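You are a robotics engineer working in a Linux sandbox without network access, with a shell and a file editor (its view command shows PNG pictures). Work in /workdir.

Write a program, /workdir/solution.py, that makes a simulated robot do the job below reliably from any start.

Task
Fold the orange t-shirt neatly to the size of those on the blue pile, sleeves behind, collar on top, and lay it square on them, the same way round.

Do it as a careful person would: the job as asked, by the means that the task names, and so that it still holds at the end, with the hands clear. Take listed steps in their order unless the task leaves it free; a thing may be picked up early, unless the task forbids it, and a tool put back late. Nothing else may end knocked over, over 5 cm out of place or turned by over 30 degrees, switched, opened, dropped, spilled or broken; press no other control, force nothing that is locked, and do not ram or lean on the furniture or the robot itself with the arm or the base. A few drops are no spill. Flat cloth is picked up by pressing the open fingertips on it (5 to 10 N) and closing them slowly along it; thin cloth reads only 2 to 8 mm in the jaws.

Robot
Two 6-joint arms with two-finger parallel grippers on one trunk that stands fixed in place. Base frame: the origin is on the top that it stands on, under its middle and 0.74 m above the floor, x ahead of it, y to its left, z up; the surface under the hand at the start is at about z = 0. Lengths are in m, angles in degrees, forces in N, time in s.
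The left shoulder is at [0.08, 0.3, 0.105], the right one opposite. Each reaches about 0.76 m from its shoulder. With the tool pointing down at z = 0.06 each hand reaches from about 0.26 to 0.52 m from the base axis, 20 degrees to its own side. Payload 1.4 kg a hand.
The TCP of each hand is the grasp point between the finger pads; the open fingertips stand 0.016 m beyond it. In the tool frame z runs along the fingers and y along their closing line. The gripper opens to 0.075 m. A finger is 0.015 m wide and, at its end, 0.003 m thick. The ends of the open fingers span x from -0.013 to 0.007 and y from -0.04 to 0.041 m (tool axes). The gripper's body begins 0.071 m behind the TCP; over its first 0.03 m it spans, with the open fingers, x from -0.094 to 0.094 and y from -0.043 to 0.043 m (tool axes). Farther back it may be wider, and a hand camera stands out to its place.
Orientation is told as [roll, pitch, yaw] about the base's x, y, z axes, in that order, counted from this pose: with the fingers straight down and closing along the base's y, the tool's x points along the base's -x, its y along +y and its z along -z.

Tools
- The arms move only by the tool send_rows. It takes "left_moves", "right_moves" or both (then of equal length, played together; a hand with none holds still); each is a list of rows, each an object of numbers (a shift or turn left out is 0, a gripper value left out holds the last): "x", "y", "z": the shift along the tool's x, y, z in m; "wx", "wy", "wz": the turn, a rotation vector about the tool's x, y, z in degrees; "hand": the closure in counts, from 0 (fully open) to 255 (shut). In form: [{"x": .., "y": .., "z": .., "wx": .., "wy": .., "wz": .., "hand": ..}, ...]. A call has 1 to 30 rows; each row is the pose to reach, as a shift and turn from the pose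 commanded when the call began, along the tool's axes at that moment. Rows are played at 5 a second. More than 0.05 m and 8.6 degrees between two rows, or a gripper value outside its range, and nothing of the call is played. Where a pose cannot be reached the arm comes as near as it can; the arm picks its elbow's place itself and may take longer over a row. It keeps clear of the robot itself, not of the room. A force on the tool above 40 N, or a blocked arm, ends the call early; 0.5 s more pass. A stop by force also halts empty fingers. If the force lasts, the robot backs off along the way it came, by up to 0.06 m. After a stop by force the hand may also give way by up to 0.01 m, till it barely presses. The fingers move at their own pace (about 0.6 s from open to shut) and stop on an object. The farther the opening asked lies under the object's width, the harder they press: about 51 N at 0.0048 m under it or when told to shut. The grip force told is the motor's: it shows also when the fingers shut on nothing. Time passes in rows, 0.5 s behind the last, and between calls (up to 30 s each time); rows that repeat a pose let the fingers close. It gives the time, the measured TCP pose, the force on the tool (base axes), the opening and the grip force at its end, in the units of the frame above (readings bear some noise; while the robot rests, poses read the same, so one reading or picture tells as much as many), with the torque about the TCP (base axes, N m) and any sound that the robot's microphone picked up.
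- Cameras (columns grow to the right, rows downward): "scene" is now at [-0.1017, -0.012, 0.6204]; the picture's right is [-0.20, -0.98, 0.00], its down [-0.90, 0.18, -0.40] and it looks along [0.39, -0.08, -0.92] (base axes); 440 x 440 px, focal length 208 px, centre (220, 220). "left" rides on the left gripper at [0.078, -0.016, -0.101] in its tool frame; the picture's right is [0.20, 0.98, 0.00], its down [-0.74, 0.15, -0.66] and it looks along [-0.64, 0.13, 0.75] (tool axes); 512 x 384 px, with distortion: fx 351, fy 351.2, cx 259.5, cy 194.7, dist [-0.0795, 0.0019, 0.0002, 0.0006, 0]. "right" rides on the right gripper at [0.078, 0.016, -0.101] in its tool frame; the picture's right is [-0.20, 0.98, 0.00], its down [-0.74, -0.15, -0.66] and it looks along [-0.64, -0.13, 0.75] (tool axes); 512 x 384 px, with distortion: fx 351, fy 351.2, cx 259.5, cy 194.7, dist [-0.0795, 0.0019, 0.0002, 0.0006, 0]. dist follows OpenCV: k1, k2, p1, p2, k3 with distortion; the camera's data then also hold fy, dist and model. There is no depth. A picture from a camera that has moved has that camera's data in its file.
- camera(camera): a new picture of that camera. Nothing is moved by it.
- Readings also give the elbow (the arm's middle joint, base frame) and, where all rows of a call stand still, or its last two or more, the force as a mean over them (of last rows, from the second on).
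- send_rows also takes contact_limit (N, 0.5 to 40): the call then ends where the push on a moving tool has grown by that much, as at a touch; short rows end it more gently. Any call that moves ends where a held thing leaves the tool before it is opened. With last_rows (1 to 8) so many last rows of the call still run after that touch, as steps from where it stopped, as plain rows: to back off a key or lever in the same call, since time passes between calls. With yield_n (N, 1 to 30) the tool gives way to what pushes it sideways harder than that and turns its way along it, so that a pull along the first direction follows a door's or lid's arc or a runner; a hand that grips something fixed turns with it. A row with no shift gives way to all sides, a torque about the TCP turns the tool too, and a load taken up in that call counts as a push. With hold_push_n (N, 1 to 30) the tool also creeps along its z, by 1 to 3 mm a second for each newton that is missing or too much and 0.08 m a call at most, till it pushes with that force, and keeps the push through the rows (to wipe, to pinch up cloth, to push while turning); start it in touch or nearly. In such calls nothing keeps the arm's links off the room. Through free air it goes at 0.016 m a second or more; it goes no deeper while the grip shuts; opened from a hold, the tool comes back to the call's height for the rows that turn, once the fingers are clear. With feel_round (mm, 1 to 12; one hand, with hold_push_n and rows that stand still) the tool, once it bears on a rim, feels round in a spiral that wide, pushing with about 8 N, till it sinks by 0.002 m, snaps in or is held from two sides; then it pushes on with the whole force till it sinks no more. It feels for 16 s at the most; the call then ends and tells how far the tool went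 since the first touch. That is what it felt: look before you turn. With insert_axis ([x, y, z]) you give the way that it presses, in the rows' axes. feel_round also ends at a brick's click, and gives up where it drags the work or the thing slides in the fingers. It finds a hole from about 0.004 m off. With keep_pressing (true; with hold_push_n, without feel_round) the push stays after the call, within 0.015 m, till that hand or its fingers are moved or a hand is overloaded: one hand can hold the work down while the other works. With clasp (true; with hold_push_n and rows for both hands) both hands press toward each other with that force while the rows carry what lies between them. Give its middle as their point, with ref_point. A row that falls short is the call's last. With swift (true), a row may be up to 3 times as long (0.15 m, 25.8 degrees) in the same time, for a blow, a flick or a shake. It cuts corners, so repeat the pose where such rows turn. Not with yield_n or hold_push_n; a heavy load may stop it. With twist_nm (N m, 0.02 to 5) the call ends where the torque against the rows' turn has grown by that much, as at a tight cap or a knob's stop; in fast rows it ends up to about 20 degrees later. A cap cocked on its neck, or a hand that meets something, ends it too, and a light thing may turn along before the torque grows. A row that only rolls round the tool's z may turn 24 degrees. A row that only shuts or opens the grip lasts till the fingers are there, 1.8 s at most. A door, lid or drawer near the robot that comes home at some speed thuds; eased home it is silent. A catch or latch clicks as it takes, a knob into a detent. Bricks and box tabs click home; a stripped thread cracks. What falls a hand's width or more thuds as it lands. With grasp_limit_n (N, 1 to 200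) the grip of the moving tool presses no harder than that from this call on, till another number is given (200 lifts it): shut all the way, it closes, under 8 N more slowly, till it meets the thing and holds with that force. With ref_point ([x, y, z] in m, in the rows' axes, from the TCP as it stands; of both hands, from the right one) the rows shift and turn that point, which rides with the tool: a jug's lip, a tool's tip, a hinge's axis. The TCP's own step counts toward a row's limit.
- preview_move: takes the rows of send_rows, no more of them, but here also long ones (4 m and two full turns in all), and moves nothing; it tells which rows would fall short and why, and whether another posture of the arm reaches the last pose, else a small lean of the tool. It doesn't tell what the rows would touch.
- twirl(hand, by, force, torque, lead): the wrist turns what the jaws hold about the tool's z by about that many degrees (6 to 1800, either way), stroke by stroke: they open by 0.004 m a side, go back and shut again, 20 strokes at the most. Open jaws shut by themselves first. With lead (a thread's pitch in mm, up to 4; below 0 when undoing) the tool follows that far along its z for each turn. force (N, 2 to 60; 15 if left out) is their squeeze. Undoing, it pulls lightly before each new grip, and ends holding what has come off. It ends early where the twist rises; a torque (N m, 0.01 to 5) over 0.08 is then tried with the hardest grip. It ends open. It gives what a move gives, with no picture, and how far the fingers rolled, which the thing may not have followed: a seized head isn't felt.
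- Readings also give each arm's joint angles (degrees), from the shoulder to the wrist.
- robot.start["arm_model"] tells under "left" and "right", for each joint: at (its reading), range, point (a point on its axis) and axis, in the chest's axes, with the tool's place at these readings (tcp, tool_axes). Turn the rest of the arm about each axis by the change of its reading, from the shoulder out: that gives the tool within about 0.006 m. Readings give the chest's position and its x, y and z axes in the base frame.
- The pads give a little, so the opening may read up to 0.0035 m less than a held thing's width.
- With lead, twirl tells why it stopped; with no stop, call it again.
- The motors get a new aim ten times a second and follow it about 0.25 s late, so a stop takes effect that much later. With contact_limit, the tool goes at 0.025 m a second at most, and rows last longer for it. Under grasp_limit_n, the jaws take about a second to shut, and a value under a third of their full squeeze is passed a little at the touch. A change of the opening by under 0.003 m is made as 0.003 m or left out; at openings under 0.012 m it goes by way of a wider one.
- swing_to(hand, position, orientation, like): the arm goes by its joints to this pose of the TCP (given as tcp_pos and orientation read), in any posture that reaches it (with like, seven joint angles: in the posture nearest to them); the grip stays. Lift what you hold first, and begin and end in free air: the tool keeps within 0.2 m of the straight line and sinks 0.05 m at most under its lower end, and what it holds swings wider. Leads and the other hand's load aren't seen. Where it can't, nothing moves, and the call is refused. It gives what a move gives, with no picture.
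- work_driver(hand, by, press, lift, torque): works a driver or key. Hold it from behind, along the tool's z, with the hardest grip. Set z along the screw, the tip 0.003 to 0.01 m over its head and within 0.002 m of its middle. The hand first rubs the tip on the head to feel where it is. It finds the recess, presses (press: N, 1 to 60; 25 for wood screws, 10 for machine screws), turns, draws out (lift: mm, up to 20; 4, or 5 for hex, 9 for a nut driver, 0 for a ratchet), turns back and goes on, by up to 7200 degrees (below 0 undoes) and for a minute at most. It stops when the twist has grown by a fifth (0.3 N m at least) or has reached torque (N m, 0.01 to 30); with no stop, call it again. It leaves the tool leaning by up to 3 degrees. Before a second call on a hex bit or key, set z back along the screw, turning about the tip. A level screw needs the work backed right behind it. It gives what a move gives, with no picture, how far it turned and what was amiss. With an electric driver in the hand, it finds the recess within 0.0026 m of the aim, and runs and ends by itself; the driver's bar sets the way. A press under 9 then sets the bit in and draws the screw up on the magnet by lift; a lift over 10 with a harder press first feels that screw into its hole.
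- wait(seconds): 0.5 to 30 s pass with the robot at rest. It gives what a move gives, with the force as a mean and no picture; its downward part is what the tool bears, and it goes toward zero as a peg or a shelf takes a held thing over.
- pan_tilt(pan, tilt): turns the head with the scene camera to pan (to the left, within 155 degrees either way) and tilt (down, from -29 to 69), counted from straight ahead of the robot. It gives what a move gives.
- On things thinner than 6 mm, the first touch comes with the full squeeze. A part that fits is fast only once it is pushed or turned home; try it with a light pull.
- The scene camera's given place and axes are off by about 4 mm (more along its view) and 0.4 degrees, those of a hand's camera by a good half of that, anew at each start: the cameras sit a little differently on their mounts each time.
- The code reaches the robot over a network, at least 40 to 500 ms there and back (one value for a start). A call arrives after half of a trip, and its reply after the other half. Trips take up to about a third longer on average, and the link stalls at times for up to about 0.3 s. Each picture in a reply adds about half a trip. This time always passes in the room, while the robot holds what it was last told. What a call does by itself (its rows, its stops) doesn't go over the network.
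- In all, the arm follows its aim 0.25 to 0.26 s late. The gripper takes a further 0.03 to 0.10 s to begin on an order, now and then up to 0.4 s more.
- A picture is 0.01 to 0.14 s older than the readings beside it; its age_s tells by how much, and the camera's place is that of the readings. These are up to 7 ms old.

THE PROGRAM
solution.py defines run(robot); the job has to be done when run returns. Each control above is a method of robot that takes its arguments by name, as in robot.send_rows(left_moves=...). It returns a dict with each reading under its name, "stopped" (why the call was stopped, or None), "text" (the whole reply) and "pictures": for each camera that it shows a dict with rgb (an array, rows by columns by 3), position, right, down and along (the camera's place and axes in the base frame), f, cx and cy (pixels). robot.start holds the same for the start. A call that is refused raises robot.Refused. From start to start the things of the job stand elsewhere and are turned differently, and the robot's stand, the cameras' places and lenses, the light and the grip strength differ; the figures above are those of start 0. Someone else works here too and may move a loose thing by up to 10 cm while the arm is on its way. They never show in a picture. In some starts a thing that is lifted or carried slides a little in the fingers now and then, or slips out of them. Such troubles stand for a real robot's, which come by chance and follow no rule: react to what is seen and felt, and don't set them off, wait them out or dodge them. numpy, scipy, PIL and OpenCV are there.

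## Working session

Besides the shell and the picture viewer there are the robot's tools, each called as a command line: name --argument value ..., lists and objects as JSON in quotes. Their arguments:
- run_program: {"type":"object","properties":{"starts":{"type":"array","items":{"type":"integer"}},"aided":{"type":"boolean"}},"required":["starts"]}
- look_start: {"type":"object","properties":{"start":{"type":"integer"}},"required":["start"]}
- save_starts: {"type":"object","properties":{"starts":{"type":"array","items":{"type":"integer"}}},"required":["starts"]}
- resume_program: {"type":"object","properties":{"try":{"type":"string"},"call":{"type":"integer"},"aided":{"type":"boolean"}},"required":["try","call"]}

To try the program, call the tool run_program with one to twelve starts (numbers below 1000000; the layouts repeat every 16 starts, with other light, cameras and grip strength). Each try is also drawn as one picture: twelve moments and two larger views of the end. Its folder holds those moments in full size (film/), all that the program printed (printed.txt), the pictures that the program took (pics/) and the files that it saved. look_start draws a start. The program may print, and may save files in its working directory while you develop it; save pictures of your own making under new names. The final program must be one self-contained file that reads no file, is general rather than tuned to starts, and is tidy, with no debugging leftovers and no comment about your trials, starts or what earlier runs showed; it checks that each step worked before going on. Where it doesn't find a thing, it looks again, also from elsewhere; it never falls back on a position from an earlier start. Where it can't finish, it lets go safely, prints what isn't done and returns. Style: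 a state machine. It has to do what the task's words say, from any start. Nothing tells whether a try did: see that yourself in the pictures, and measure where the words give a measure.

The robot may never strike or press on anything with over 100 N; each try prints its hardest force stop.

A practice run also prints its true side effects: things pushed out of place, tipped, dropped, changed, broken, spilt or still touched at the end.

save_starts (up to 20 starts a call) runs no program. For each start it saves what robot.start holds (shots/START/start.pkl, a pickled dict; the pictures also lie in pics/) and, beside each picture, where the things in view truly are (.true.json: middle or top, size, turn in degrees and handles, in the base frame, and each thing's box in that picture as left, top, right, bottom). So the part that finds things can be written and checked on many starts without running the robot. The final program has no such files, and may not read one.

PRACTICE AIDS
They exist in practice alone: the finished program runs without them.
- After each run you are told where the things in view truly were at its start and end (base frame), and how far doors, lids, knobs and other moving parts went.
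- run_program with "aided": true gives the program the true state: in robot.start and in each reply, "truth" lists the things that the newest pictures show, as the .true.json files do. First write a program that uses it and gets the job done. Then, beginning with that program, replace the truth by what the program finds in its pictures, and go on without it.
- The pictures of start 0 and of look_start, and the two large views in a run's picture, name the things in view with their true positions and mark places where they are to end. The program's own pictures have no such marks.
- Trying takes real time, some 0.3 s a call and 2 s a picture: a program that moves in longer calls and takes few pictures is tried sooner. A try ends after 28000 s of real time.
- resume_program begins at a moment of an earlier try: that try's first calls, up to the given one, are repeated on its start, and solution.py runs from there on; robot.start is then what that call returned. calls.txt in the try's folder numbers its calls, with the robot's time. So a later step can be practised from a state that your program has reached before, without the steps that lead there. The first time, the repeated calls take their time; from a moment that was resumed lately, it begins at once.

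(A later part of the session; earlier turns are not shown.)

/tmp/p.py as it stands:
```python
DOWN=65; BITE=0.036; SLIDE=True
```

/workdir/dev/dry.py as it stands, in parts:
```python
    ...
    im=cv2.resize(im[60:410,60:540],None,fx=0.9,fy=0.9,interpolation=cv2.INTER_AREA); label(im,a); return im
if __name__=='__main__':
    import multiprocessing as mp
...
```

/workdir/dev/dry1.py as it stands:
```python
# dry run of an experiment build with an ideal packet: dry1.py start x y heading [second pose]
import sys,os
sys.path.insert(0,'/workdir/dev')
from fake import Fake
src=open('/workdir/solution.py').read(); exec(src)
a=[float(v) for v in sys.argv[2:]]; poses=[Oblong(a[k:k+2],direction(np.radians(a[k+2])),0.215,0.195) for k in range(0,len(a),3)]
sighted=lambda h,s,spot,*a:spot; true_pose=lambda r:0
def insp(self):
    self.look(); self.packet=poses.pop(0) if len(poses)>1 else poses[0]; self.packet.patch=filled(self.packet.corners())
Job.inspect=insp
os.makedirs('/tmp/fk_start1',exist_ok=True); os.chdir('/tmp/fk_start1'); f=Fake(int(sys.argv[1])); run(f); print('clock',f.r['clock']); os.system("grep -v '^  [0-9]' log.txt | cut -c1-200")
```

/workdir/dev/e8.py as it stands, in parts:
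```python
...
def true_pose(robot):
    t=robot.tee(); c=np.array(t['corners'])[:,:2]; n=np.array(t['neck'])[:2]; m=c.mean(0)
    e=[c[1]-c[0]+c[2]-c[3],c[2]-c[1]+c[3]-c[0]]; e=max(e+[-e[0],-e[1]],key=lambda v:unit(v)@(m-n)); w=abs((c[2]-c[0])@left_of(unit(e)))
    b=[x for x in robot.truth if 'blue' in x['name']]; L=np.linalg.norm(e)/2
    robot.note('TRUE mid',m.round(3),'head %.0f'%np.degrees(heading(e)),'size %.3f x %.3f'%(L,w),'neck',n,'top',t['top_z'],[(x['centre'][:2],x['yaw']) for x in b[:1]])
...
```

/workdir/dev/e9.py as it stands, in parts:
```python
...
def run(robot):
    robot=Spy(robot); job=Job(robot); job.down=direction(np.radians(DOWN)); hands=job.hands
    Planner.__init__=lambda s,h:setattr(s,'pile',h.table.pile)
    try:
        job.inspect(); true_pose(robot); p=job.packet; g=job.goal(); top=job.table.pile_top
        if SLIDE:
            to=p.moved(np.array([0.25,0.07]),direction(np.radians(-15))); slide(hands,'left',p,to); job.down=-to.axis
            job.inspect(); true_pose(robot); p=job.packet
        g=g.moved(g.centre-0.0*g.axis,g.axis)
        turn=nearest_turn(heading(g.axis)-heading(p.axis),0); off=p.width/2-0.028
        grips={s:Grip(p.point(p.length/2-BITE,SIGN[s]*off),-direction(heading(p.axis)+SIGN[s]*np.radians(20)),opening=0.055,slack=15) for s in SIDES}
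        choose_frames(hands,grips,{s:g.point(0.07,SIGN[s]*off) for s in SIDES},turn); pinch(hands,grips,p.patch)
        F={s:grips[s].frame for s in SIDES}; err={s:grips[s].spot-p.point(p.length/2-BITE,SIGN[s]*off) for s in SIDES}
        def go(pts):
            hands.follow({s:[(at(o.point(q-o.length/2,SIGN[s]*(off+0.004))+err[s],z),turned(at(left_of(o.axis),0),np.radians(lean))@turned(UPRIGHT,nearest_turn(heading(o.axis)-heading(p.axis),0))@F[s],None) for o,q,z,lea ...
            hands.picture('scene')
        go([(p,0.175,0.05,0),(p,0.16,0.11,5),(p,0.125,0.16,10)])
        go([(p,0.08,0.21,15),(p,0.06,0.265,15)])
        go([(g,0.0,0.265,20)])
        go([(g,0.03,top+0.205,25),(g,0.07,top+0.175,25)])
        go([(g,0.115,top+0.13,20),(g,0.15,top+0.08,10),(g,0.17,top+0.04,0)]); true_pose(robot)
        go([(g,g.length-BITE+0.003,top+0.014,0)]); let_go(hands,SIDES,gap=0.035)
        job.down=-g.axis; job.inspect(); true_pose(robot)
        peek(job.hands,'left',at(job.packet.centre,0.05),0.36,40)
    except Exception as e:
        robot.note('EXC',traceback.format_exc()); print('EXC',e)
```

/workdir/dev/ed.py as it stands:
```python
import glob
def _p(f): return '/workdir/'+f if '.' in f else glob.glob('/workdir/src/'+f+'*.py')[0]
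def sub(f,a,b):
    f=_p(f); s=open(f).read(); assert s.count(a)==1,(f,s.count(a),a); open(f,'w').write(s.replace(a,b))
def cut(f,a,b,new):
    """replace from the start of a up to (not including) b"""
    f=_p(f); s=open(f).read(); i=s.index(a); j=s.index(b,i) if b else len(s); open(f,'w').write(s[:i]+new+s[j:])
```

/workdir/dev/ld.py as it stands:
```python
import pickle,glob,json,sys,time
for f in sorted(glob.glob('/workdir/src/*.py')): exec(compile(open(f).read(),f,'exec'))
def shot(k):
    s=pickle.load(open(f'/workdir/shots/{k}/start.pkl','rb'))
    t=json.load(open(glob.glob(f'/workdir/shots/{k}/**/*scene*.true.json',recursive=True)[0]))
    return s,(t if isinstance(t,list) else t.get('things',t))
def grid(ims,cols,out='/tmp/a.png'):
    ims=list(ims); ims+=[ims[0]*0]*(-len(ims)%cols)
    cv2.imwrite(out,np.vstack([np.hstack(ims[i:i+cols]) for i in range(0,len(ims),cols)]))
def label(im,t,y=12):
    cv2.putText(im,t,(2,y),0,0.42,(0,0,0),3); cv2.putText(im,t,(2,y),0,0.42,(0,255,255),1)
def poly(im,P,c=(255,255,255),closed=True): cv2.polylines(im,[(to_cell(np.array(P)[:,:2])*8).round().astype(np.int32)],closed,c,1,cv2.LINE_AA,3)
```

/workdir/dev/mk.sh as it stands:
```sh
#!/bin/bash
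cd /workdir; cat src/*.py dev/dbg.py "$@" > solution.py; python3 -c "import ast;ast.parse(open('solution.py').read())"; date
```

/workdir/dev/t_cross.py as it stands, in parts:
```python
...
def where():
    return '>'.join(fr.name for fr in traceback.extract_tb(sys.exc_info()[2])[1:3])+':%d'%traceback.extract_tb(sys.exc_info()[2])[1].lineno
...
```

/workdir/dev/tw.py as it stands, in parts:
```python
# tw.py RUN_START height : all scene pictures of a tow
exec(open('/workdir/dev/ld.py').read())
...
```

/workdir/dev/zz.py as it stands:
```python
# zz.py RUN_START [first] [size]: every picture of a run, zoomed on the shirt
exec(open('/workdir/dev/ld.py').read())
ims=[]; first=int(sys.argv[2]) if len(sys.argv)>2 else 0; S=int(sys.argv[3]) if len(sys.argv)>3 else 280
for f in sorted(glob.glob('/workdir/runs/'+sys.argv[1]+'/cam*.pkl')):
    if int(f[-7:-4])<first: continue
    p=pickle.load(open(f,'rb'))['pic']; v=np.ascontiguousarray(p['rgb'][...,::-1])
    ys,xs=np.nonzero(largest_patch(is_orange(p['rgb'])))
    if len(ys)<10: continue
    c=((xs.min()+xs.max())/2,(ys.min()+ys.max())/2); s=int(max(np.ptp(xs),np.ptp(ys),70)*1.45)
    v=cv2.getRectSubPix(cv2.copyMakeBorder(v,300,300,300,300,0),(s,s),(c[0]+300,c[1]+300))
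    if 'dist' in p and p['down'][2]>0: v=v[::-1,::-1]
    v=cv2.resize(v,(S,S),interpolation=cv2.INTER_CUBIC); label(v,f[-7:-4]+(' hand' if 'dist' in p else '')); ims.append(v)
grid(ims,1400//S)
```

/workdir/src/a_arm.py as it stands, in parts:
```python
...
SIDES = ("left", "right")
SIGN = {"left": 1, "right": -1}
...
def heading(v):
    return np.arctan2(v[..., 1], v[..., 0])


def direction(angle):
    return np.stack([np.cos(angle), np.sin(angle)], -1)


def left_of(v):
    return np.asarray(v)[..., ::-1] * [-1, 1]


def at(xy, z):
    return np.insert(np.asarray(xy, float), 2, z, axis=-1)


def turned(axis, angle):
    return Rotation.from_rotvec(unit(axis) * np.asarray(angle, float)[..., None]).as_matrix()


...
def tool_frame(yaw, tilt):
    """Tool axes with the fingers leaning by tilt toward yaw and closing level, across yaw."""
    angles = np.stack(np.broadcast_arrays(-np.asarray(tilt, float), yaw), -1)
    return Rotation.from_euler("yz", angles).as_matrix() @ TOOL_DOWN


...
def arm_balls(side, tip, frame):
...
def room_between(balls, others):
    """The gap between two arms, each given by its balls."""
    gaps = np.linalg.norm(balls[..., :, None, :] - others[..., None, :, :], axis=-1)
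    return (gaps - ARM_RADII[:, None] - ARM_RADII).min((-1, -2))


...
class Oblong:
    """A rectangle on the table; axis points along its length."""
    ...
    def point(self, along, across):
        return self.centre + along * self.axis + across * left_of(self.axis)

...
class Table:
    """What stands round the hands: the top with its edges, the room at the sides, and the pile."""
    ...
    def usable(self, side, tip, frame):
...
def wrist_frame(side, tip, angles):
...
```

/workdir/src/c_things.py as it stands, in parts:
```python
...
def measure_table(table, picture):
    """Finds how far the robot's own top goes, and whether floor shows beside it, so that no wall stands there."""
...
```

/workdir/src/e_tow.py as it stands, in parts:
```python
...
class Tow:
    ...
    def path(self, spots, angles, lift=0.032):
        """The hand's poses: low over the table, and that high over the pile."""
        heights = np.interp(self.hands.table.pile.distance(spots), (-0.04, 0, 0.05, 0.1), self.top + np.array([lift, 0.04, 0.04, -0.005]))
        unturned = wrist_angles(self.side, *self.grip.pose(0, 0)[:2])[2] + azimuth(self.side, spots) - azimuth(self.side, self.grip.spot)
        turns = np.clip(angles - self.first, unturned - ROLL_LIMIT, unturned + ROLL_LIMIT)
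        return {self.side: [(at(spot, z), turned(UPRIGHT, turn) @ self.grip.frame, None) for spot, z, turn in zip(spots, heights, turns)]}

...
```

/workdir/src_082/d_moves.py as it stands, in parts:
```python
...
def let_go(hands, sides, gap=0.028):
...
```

```bash
cd /workdir; grep '^#' runs/089_start33/log.txt | cut -c1-200 | tail -14; python3 dev/zz.py 089_start33 9
```

```text
#5 t236 pile [ 0.406 -0.184] 171.0 0.22078406227935787 0.19026440134264908 0.5720000000000001 {'left': np.float64(0.5), 'right': np.float64(0.366)} {'left': np.float64(0.61), 'right': np.float64(0.476
#5 t236 PACKET 0.213 x 0.204 fill 0.98 over 0.012 print True miss 0.506 off [-0.215  0.285] turn -102
#5 t236 TRUE mid [0.236 0.13 ] head -114 size 0.202 x 0.184 neck [0.297 0.23 ] top 0.034 [([0.404, -0.183], 81.0)]
#5 t236 slide cost 0.0196522203768747 tilt 0.0
#7 t240 press [-0.00095143  0.0001515  -0.00730063] [-0.2, -2.0, 5.0]
#10 t245 PACKET 0.220 x 0.203 fill 0.97 over 0.008 print True miss 0.249 off [-0.212  0.22 ] turn -13
#10 t245 TRUE mid [0.234 0.066] head -25 size 0.202 x 0.185 neck [0.134 0.128] top 0.034 [([0.404, -0.183], 81.0)]
#10 t245 EXC Traceback (most recent call last):
```

View /tmp/a.png

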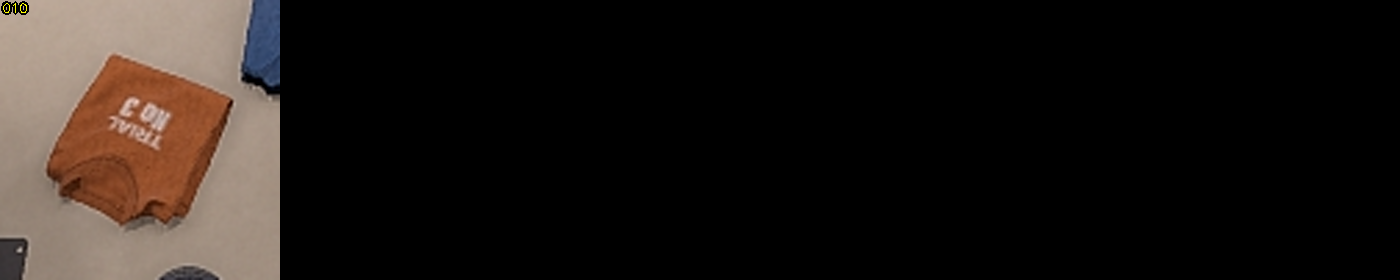

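```bash
cd /workdir; sed -i 's/np.radians(20)),opening=0.055,slack=15)/np.radians(25)),opening=0.055,slack=30)/; s/off=p.width\/2-0.028/off=p.width\/2-0.026/' dev/e9.py; echo "DOWN=157; BITE=0.036; SLIDE=False" > /tmp/p.py; dev/mk.sh dev/e8.py dev/e9.py /tmp/p.py; python3 dev/dry1.py 1 0.235 0.066 -22; python3 dev/dry1.py 1 0.228 0.07 -25 | tail -3; tail -2 runs/089_start33/calls.txt
```

```text
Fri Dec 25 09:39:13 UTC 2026
#5 t1 pile [ 0.403 -0.187] 170.0 0.22882082822744843 0.19386896493610475 0.5720000000000001 {'left': np.float64(0.496), 'right': np.float64(0.37)} {'left': np.float64(0.606), 'right': np.float64(0.48)
#8 t5 touch {'left': ([-0.0, 0.0, 0.0], -0.3), 'right': ([0.0, -0.0, 0.0], 1.1)}
#9 t8 held {'left': 0.003, 'right': 0.003}
clock 24.6
#8 t6 touch {'left': ([0.0, 0.0, 0.0], -0.3), 'right': ([0.0, -0.0, -0.0], 1.1)}
#9 t8 held {'left': 0.003, 'right': 0.003}
clock 24.6
136 245.4 s send_rows
137 245.6 s camera
```

resume_program --try "089_start33" --call 137 --aided true

```text
start 33: the program ran to its end; ended at 278 s after 28 calls; force stops 0; side effects: none; picture: runs/090_start33/film.png
truly, at the start (base frame, m): orange t-shirt middle [0.357, 0.169, 0.028], its own corners (two of the hem, then the upper outer ends) [[0.418, 0.147, 0.002], [0.396, 0.236, 0.002], [0.367, 0.265, 0.001], [0.395, 0.084, 0.001]], the middle of its top edge [0.258, 0.197, 0.002], 20% lying open; folded blue t-shirt middle [0.404, -0.183, 0.031], turned 81.0 degrees; folded blue t-shirt middle [0.394, -0.181, 0.01], turned 78.0 degrees
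truly, at the end (base frame, m): orange t-shirt middle [0.427, -0.196, 0.056], its own corners (two of the hem, then the upper outer ends) [[0.378, -0.251, 0.046], [0.362, -0.161, 0.049], [0.397, -0.183, 0.047], [0.398, -0.204, 0.047]], the middle of its top edge [0.336, -0.177, 0.043], 29% lying open; folded blue t-shirt middle [0.404, -0.183, 0.031], turned 81.0 degrees; folded blue t-shirt middle [0.394, -0.181, 0.01], turned 78.0 degrees
```

```bash
cd /workdir; grep '^#' runs/090_start33/log.txt | cut -c1-200 | tail -14; python3 dev/zz.py 090_start33 5
```

```text
#5 t249 pile [ 0.406 -0.183] 172.0 0.21995982828986088 0.1909263507487151 0.5720000000000001 {'left': np.float64(0.5), 'right': np.float64(0.366)} {'left': np.float64(0.61), 'right': np.float64(0.476)
#5 t249 PACKET 0.220 x 0.204 fill 0.97 over 0.009 print True miss 0.249 off [-0.21   0.221] turn -13
#5 t249 TRUE mid [0.234 0.066] head -25 size 0.202 x 0.185 neck [0.134 0.128] top 0.034 [([0.404, -0.183], 81.0)]
#8 t253 shift left [ 0.008 -0.004] fit 0.85 lag [-0.0012 -0.0012 -0.0013] tilt 35
#9 t253 shift right [ 0.006 -0.008] fit 0.92 lag [ 0.0004  0.0006 -0.0008] tilt 4
#10 t255 touch {'left': ([-0.0043, 0.0023, -0.0139], 6.6), 'right': ([-0.003, -0.002, -0.0176], 9.4)}
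#11 t258 held {'left': 0.0036, 'right': 0.005}
#21 t270 TRUE mid [ 0.409 -0.187] head -6 size 0.177 x 0.178 neck [ 0.336 -0.177] top 0.103 [([0.404, -0.183], 81.0)]
#26 t275 PACKET 0.218 x 0.214 fill 0.95 over 0.015 print True miss 0.027 off [ 0.017 -0.008] turn 4
#26 t275 TRUE mid [ 0.416 -0.193] head -8 size 0.185 x 0.189 neck [ 0.336 -0.177] top 0.084 [([0.404, -0.183], 81.0)]
```

View /tmp/a.png

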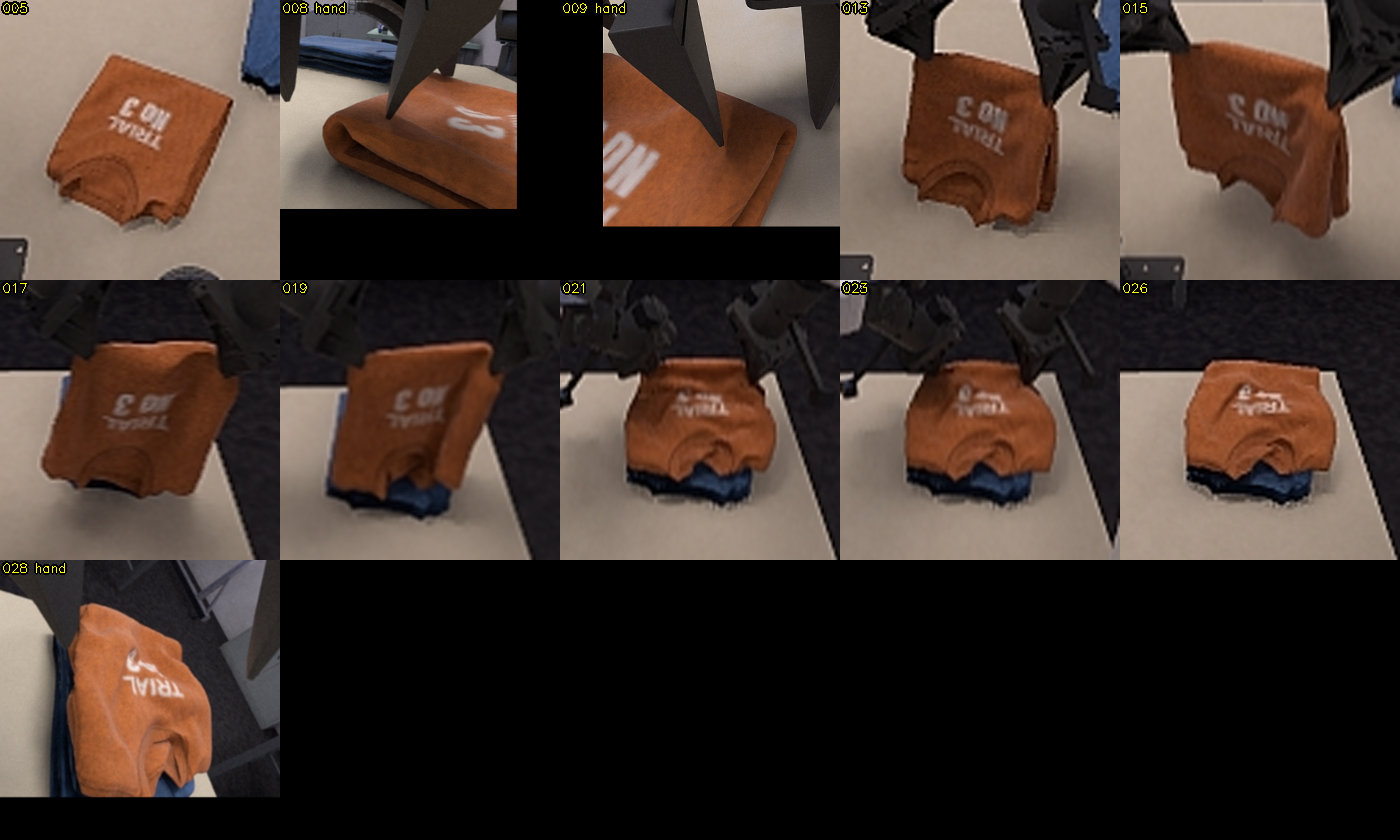

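```bash
cd /workdir; grep -v '^#' runs/090_start33/log.txt | sed -n '11,24p' | sed 's/ F\[[^]]*\]//g; s/ g[0-9]* / /g' | cut -c1-220
```

```text
  11 send_rows t258.4 w36 L [0.336, 0.1149, 0.0328] w0.0036 R [0.2789, -0.0404, 0.0359] w0.0050 n=12
  12 send_rows t260.3 w46 L [0.2851, 0.14, 0.1704] w0.0036 R [0.2258, -0.0262, 0.1704] w0.0050 n=6
  13 camera t260.3 w48 scene oc [[0.173, 0.031, 0.005], [0.217, 0.11, 0.009], [0.234, 0.042, 0.04], [0.23, 0.077, 0.024]] neck [0.159, 0.108, 0.002] open 0.18 top 0.171
  14 send_rows t262.2 w56 L [0.2162, 0.1654, 0.2735] w0.0036 R [0.1619, -0.0066, 0.2774] w0.0050 n=5
  15 camera t262.2 w57 scene oc [[0.141, 0.024, 0.094], [0.211, 0.112, 0.078], [0.199, 0.082, 0.12], [0.184, 0.073, 0.12]] neck [0.157, 0.104, 0.068] open 0.13 top 0.283
  16 send_rows t265.2 w70 L [0.3156, -0.0802, 0.2733] w0.0036 R [0.2813, -0.2527, 0.279] w0.0048 n=10
  17 camera t265.2 w71 scene oc [[0.304, -0.246, 0.092], [0.322, -0.142, 0.074], [0.317, -0.17, 0.114], [0.309, -0.189, 0.115]] neck [0.28, -0.157, 0.062] open 0.12 top 0.287
  18 send_rows t267.3 w79 L [0.3864, -0.0884, 0.2212] w0.0036 R [0.3542, -0.2695, 0.2313] w0.0048 n=6
  19 camera t267.3 w80 scene oc [[0.379, -0.253, 0.05], [0.358, -0.162, 0.048], [0.385, -0.186, 0.066], [0.38, -0.201, 0.077]] neck [0.337, -0.177, 0.043] open 0.13 top 0.245
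  20 send_rows t269.7 w93 L [0.4793, -0.107, 0.0889] w0.0032 R [0.4563, -0.2778, 0.0952] w0.0048 n=7
  21 camera t269.7 w94 scene oc [[0.379, -0.251, 0.046], [0.362, -0.161, 0.049], [0.397, -0.183, 0.047], [0.398, -0.204, 0.046]] neck [0.336, -0.177, 0.043] open 0.26 top 0.103
  22 send_rows t271.1 w100 L [0.4968, -0.1122, 0.0703] w0.0032 R [0.4749, -0.2803, 0.0747] w0.0048 n=2
  23 camera t271.1 w102 scene oc [[0.378, -0.251, 0.047], [0.362, -0.16, 0.05], [0.397, -0.183, 0.047], [0.398, -0.204, 0.047]] neck [0.336, -0.177, 0.043] open 0.29 top 0.083
  24 send_rows t273.0 w110 L [0.4885, -0.084, 0.1223] w0.0602 R [0.4682, -0.2834, 0.1435] w0.0598 n=5
```

```bash
cd /workdir; python3 - <<'E'
exec(open('dev/ed.py').read())
cut('dev/e9.py',"        go([(p,0.175,0.05,0)","        job.down=-g.axis; job.inspect","""        go([(p,0.18,0.05,0),(p,0.165,0.11,10),(p,0.135,0.16,20),(p,0.105,0.185,25)])
        go([(g,0.015,0.19,25)])
        go([(g,0.06,0.18,25),(g,0.1,0.155,25)])
        go([(g,0.14,0.115,20),(g,0.165,0.08,15)]); true_pose(robot)
        go([(g,g.length-BITE+0.008,top+0.014,10)]); let_go(hands,SIDES,gap=0.035)
""")
E
dev/mk.sh dev/e8.py dev/e9.py /tmp/p.py; python3 dev/dry1.py 1 0.235 0.066 -22 | tail -3
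```

```text
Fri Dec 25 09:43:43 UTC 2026
#8 t5 touch {'left': ([-0.0, 0.0, 0.0], -0.3), 'right': ([0.0, -0.0, 0.0], 1.1)}
#9 t8 held {'left': 0.003, 'right': 0.003}
clock 21.899999999999995
```

resume_program --try "089_start33" --call 137 --aided true

```text
start 33: the program ran to its end; ended at 276 s after 26 calls; force stops 0; side effects: none; picture: runs/091_start33/film.png
truly, at the start (base frame, m): orange t-shirt middle [0.357, 0.169, 0.028], its own corners (two of the hem, then the upper outer ends) [[0.418, 0.147, 0.002], [0.396, 0.236, 0.002], [0.367, 0.265, 0.001], [0.395, 0.084, 0.001]], the middle of its top edge [0.258, 0.197, 0.002], 20% lying open; folded blue t-shirt middle [0.404, -0.183, 0.031], turned 81.0 degrees; folded blue t-shirt middle [0.394, -0.181, 0.01], turned 78.0 degrees
truly, at the end (base frame, m): orange t-shirt middle [0.406, -0.193, 0.051], its own corners (two of the hem, then the upper outer ends) [[0.315, -0.245, 0.05], [0.324, -0.147, 0.052], [0.352, -0.175, 0.047], [0.347, -0.186, 0.051]], the middle of its top edge [0.291, -0.167, 0.042], 32% lying open; folded blue t-shirt middle [0.404, -0.184, 0.031], turned 81.0 degrees; folded blue t-shirt middle [0.394, -0.181, 0.01], turned 78.0 degrees
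```

```bash
cd /workdir; grep '^#' runs/091_start33/log.txt | cut -c1-200 | tail -4;  grep -v '^#' runs/091_start33/log.txt | sed -n '11,24p' | sed 's/ F\[[^]]*\]//g; s/ g[0-9]* / /g' | cut -c1-220; python3 dev/zz.py 091_start33 10 350
```

```text
#11 t258 held {'left': 0.0042, 'right': 0.005}
#19 t267 TRUE mid [ 0.387 -0.185] head -8 size 0.174 x 0.192 neck [ 0.281 -0.163] top 0.096 [([0.404, -0.184], 81.0)]
#24 t272 PACKET 0.229 x 0.212 fill 0.95 over 0.008 print True miss 0.016 off [-0.003 -0.004] turn -0
#24 t272 TRUE mid [ 0.41  -0.193] head -11 size 0.186 x 0.204 neck [ 0.291 -0.167] top 0.077 [([0.404, -0.184], 81.0)]
  11 send_rows t258.3 w33 L [0.3356, 0.1163, 0.0332] w0.0042 R [0.2767, -0.0429, 0.0347] w0.0050 n=12
  12 send_rows t260.4 w43 L [0.2656, 0.1482, 0.1977] w0.0042 R [0.2069, -0.0239, 0.1966] w0.0050 n=7
  13 camera t260.4 w44 scene oc [[0.185, 0.001, 0.012], [0.23, 0.098, 0.011], [0.238, 0.065, 0.04], [0.223, 0.058, 0.037]] neck [0.177, 0.101, 0.002] open 0.15 top 0.199
  14 send_rows t263.1 w55 L [0.3353, -0.0821, 0.1984] w0.0042 R [0.2982, -0.2573, 0.2034] w0.0050 n=8
  15 camera t263.1 w56 scene oc [[0.269, -0.222, 0.022], [0.283, -0.127, 0.025], [0.298, -0.154, 0.05], [0.291, -0.165, 0.049]] neck [0.268, -0.14, 0.002] open 0.14 top 0.212
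  16 send_rows t265.0 w67 L [0.4127, -0.0935, 0.1581] w0.0042 R [0.3785, -0.2702, 0.1692] w0.0050 n=4
  17 camera t265.0 w68 scene oc [[0.278, -0.234, 0.03], [0.284, -0.138, 0.037], [0.308, -0.165, 0.05], [0.301, -0.177, 0.051]] neck [0.266, -0.162, 0.007] open 0.22 top 0.171
  18 send_rows t267.1 w79 L [0.4728, -0.1062, 0.0881] w0.0042 R [0.4475, -0.2794, 0.0967] w0.0050 n=4
  19 camera t267.1 w80 scene oc [[0.297, -0.239, 0.049], [0.309, -0.141, 0.052], [0.335, -0.169, 0.047], [0.328, -0.18, 0.05]] neck [0.281, -0.163, 0.027] open 0.29 top 0.096
  20 send_rows t268.5 w88 L [0.4971, -0.1108, 0.0683] w0.0042 R [0.4754, -0.2812, 0.0735] w0.0048 n=3
  21 camera t268.5 w90 scene oc [[0.315, -0.245, 0.05], [0.325, -0.147, 0.052], [0.352, -0.176, 0.047], [0.348, -0.186, 0.051]] neck [0.292, -0.167, 0.042] open 0.3 top 0.079
  22 send_rows t270.6 w98 L [0.4961, -0.0803, 0.1227] w0.0600 R [0.4749, -0.2763, 0.1424] w0.0598 n=6
  23 send_rows t272.5 w99 L [0.3851, 0.3109, 0.34] w0.0750 R [0.3862, -0.3086, 0.3469] w0.0748 n=5
  24 camera t272.5 w100 scene oc [[0.315, -0.245, 0.05], [0.324, -0.147, 0.052], [0.352, -0.175, 0.047], [0.347, -0.186, 0.051]] neck [0.291, -0.167, 0.042] open 0.32 top 0.077
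```

View /tmp/a.png

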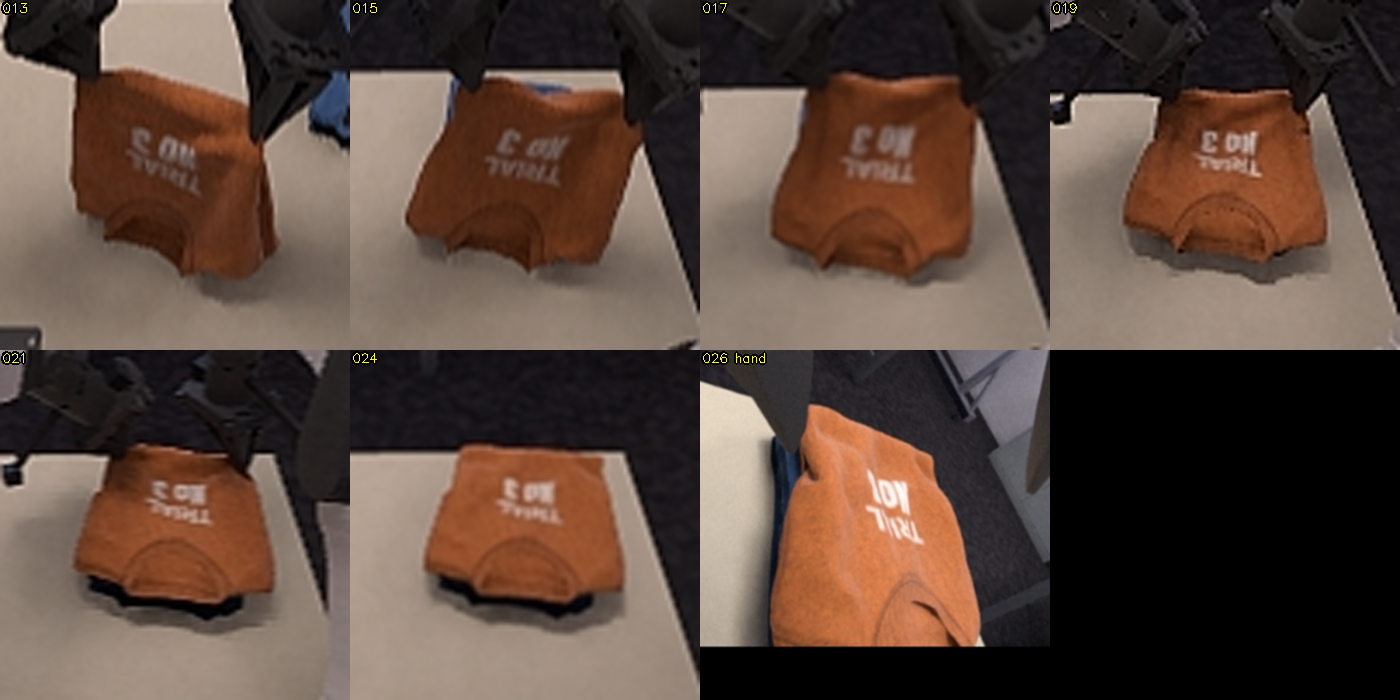

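```bash
cd /workdir; cat > dev/t_two.py <<'E'
import sys; sys.path.insert(0,'/workdir/dev')
exec(open('/workdir/dev/ld.py').read())
def setup(k):
    s,t=shot(k); T=Table(); measure_table(T,s['pictures']['scene'])
    b=max([x for x in t if 'blue' in x['name']],key=lambda x:x['centre'][2])
    PL={0:(0.266,0.238,30),1:(0.404,-0.183,171),2:(0.365,-0.209,168),3:(0.352,-0.151,171),4:(0.247,0.321,2),5:(0.315,-0.233,157),6:(0.347,-0.284,156),7:(0.353,-0.303,-175),8:(0.226,-0.108,-161),9:(0.326,-0.16,171),10:(0.309,-0.168,177),11:(0.587,0.073,-105),12:(0.261,0.311,-5),13:(0.277,-0.289,-161),14:(0.263,0.251,6),15:(0.286,-0.184,179)}[k%16]
    T.pile=Oblong(PL[:2],direction(np.radians(PL[2])),0.226,0.19); return s,T
A=np.radians(np.stack(np.meshgrid(np.arange(-150,11,10),np.arange(-75,76,15),np.arange(-110,111,10)),-1).reshape(-1,3))
def station(T,g,q,z):
    best=(9,)
    for sg in (1,-1):
        O={}
        for s in SIDES:
            tip=at(g.point(q-g.length/2,sg*SIGN[s]*0.075),z); tips=np.broadcast_to(tip,A.shape); F=wrist_frame(s,tips,A); ok=T.usable(s,tips,F)
            inward=-direction(heading(g.axis)+sg*SIGN[s]*np.radians(20)); lean=turned(at(left_of(g.axis),0),np.radians(15))
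            dev=np.min([Rotation.from_matrix(np.swapaxes(F,1,2)@(lean@tool_frame(heading(inward)+f,0.))).magnitude() for f in (np.pi/2,-np.pi/2)],0)
            i=[j for j in dev.argsort() if ok[j]][:400]
            if i: O[s]=(arm_balls(s,tips[i],F[i]),dev[i])
        if len(O)<2: continue
        room=room_between(O['left'][0][:,None],O['right'][0]); c=np.where(room>0.01,O['left'][1][:,None]**2+O['right'][1]**2,99)
        i,j=np.unravel_index(c.argmin(),c.shape)
        if c[i,j]<best[0]: best=(c[i,j],int(np.degrees(O['left'][1][i])),int(np.degrees(O['right'][1][j])))
    return '%3d/%-3d'%best[1:] if len(best)>1 else '   -   '
def one(k):
    s,T=setup(k); g=Oblong(T.pile.centre,-T.pile.axis,0.226,0.19)
    print(k,'far %.2f'%T.far,'edge %.2f %.2f room %.2f %.2f'%(*T.edge.values(),*T.room.values()),' '.join(station(T,g,q,z) for q,z in ((0.04,0.14),(0.08,0.135),(0.12,0.115),(0.16,0.08),(0.195,0.056))),flush=True)
if __name__=='__main__':
    import multiprocessing as mp
    with mp.Pool(2) as p: p.map(one,range(16),1)
E
time python3 dev/t_two.py | sort -n
```

```text
0 far 0.70 edge 0.44 0.40 room 0.55 0.51   5/18    5/18    7/10   15/7    32/28 
1 far 0.57 edge 0.50 0.37 room 0.61 0.48  31/21   41/18   41/17   43/15   51/15 
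2 far 0.63 edge 0.45 0.42 room 0.56 0.53  30/17   40/17   41/16   41/8    51/7  
3 far 0.57 edge 0.49 0.37 room 0.60 0.48  29/18   31/21   31/15   32/14   39/7  
4 far 0.70 edge 0.44 0.40 room 0.55 0.51   8/29    6/30   10/33   12/33   23/39 
5 far 0.56 edge 0.41 0.46 room 0.52 0.57  32/22   42/18   42/15   43/9    52/7  
6 far 0.57 edge 0.39 0.47 room 0.50 0.58  44/15   51/15   52/15   59/5    60/5  
7 far 0.57 edge 0.41 0.47 room 0.52 0.58  44/15   45/15   45/15   47/7    56/6  
8 far 0.57 edge 0.49 0.36 room 0.60 0.47  15/25   12/23   13/18    5/19    6/18 
9 far 0.52 edge 0.46 0.41 room 0.57 0.52  28/18   30/21   31/15   31/13   32/12 
10 far 0.50 edge 0.46 0.37 room 0.57 0.48  29/17   28/16   29/16   30/7    30/7  
11 far 0.70 edge 0.36 0.43 room 0.47 0.54  26/59   30/62   49/52   21/74   51/60 
12 far 0.70 edge 0.45 0.40 room 0.56 0.51   8/32    5/35   18/27    4/39    3/44 
13 far 0.46 edge 0.39 0.47 room 0.50 0.58  32/16   31/15   31/15   32/9    33/8  
14 far 0.70 edge 0.44 0.41 room 0.43 0.52  15/22   12/18   14/21    8/24   27/28 
15 far 0.53 edge 0.46 0.42 room 0.57 0.53  24/27   28/19   28/15   29/5    29/5  
real	2m1.067s
user	2m57.547s
sys	0m47.738s
```

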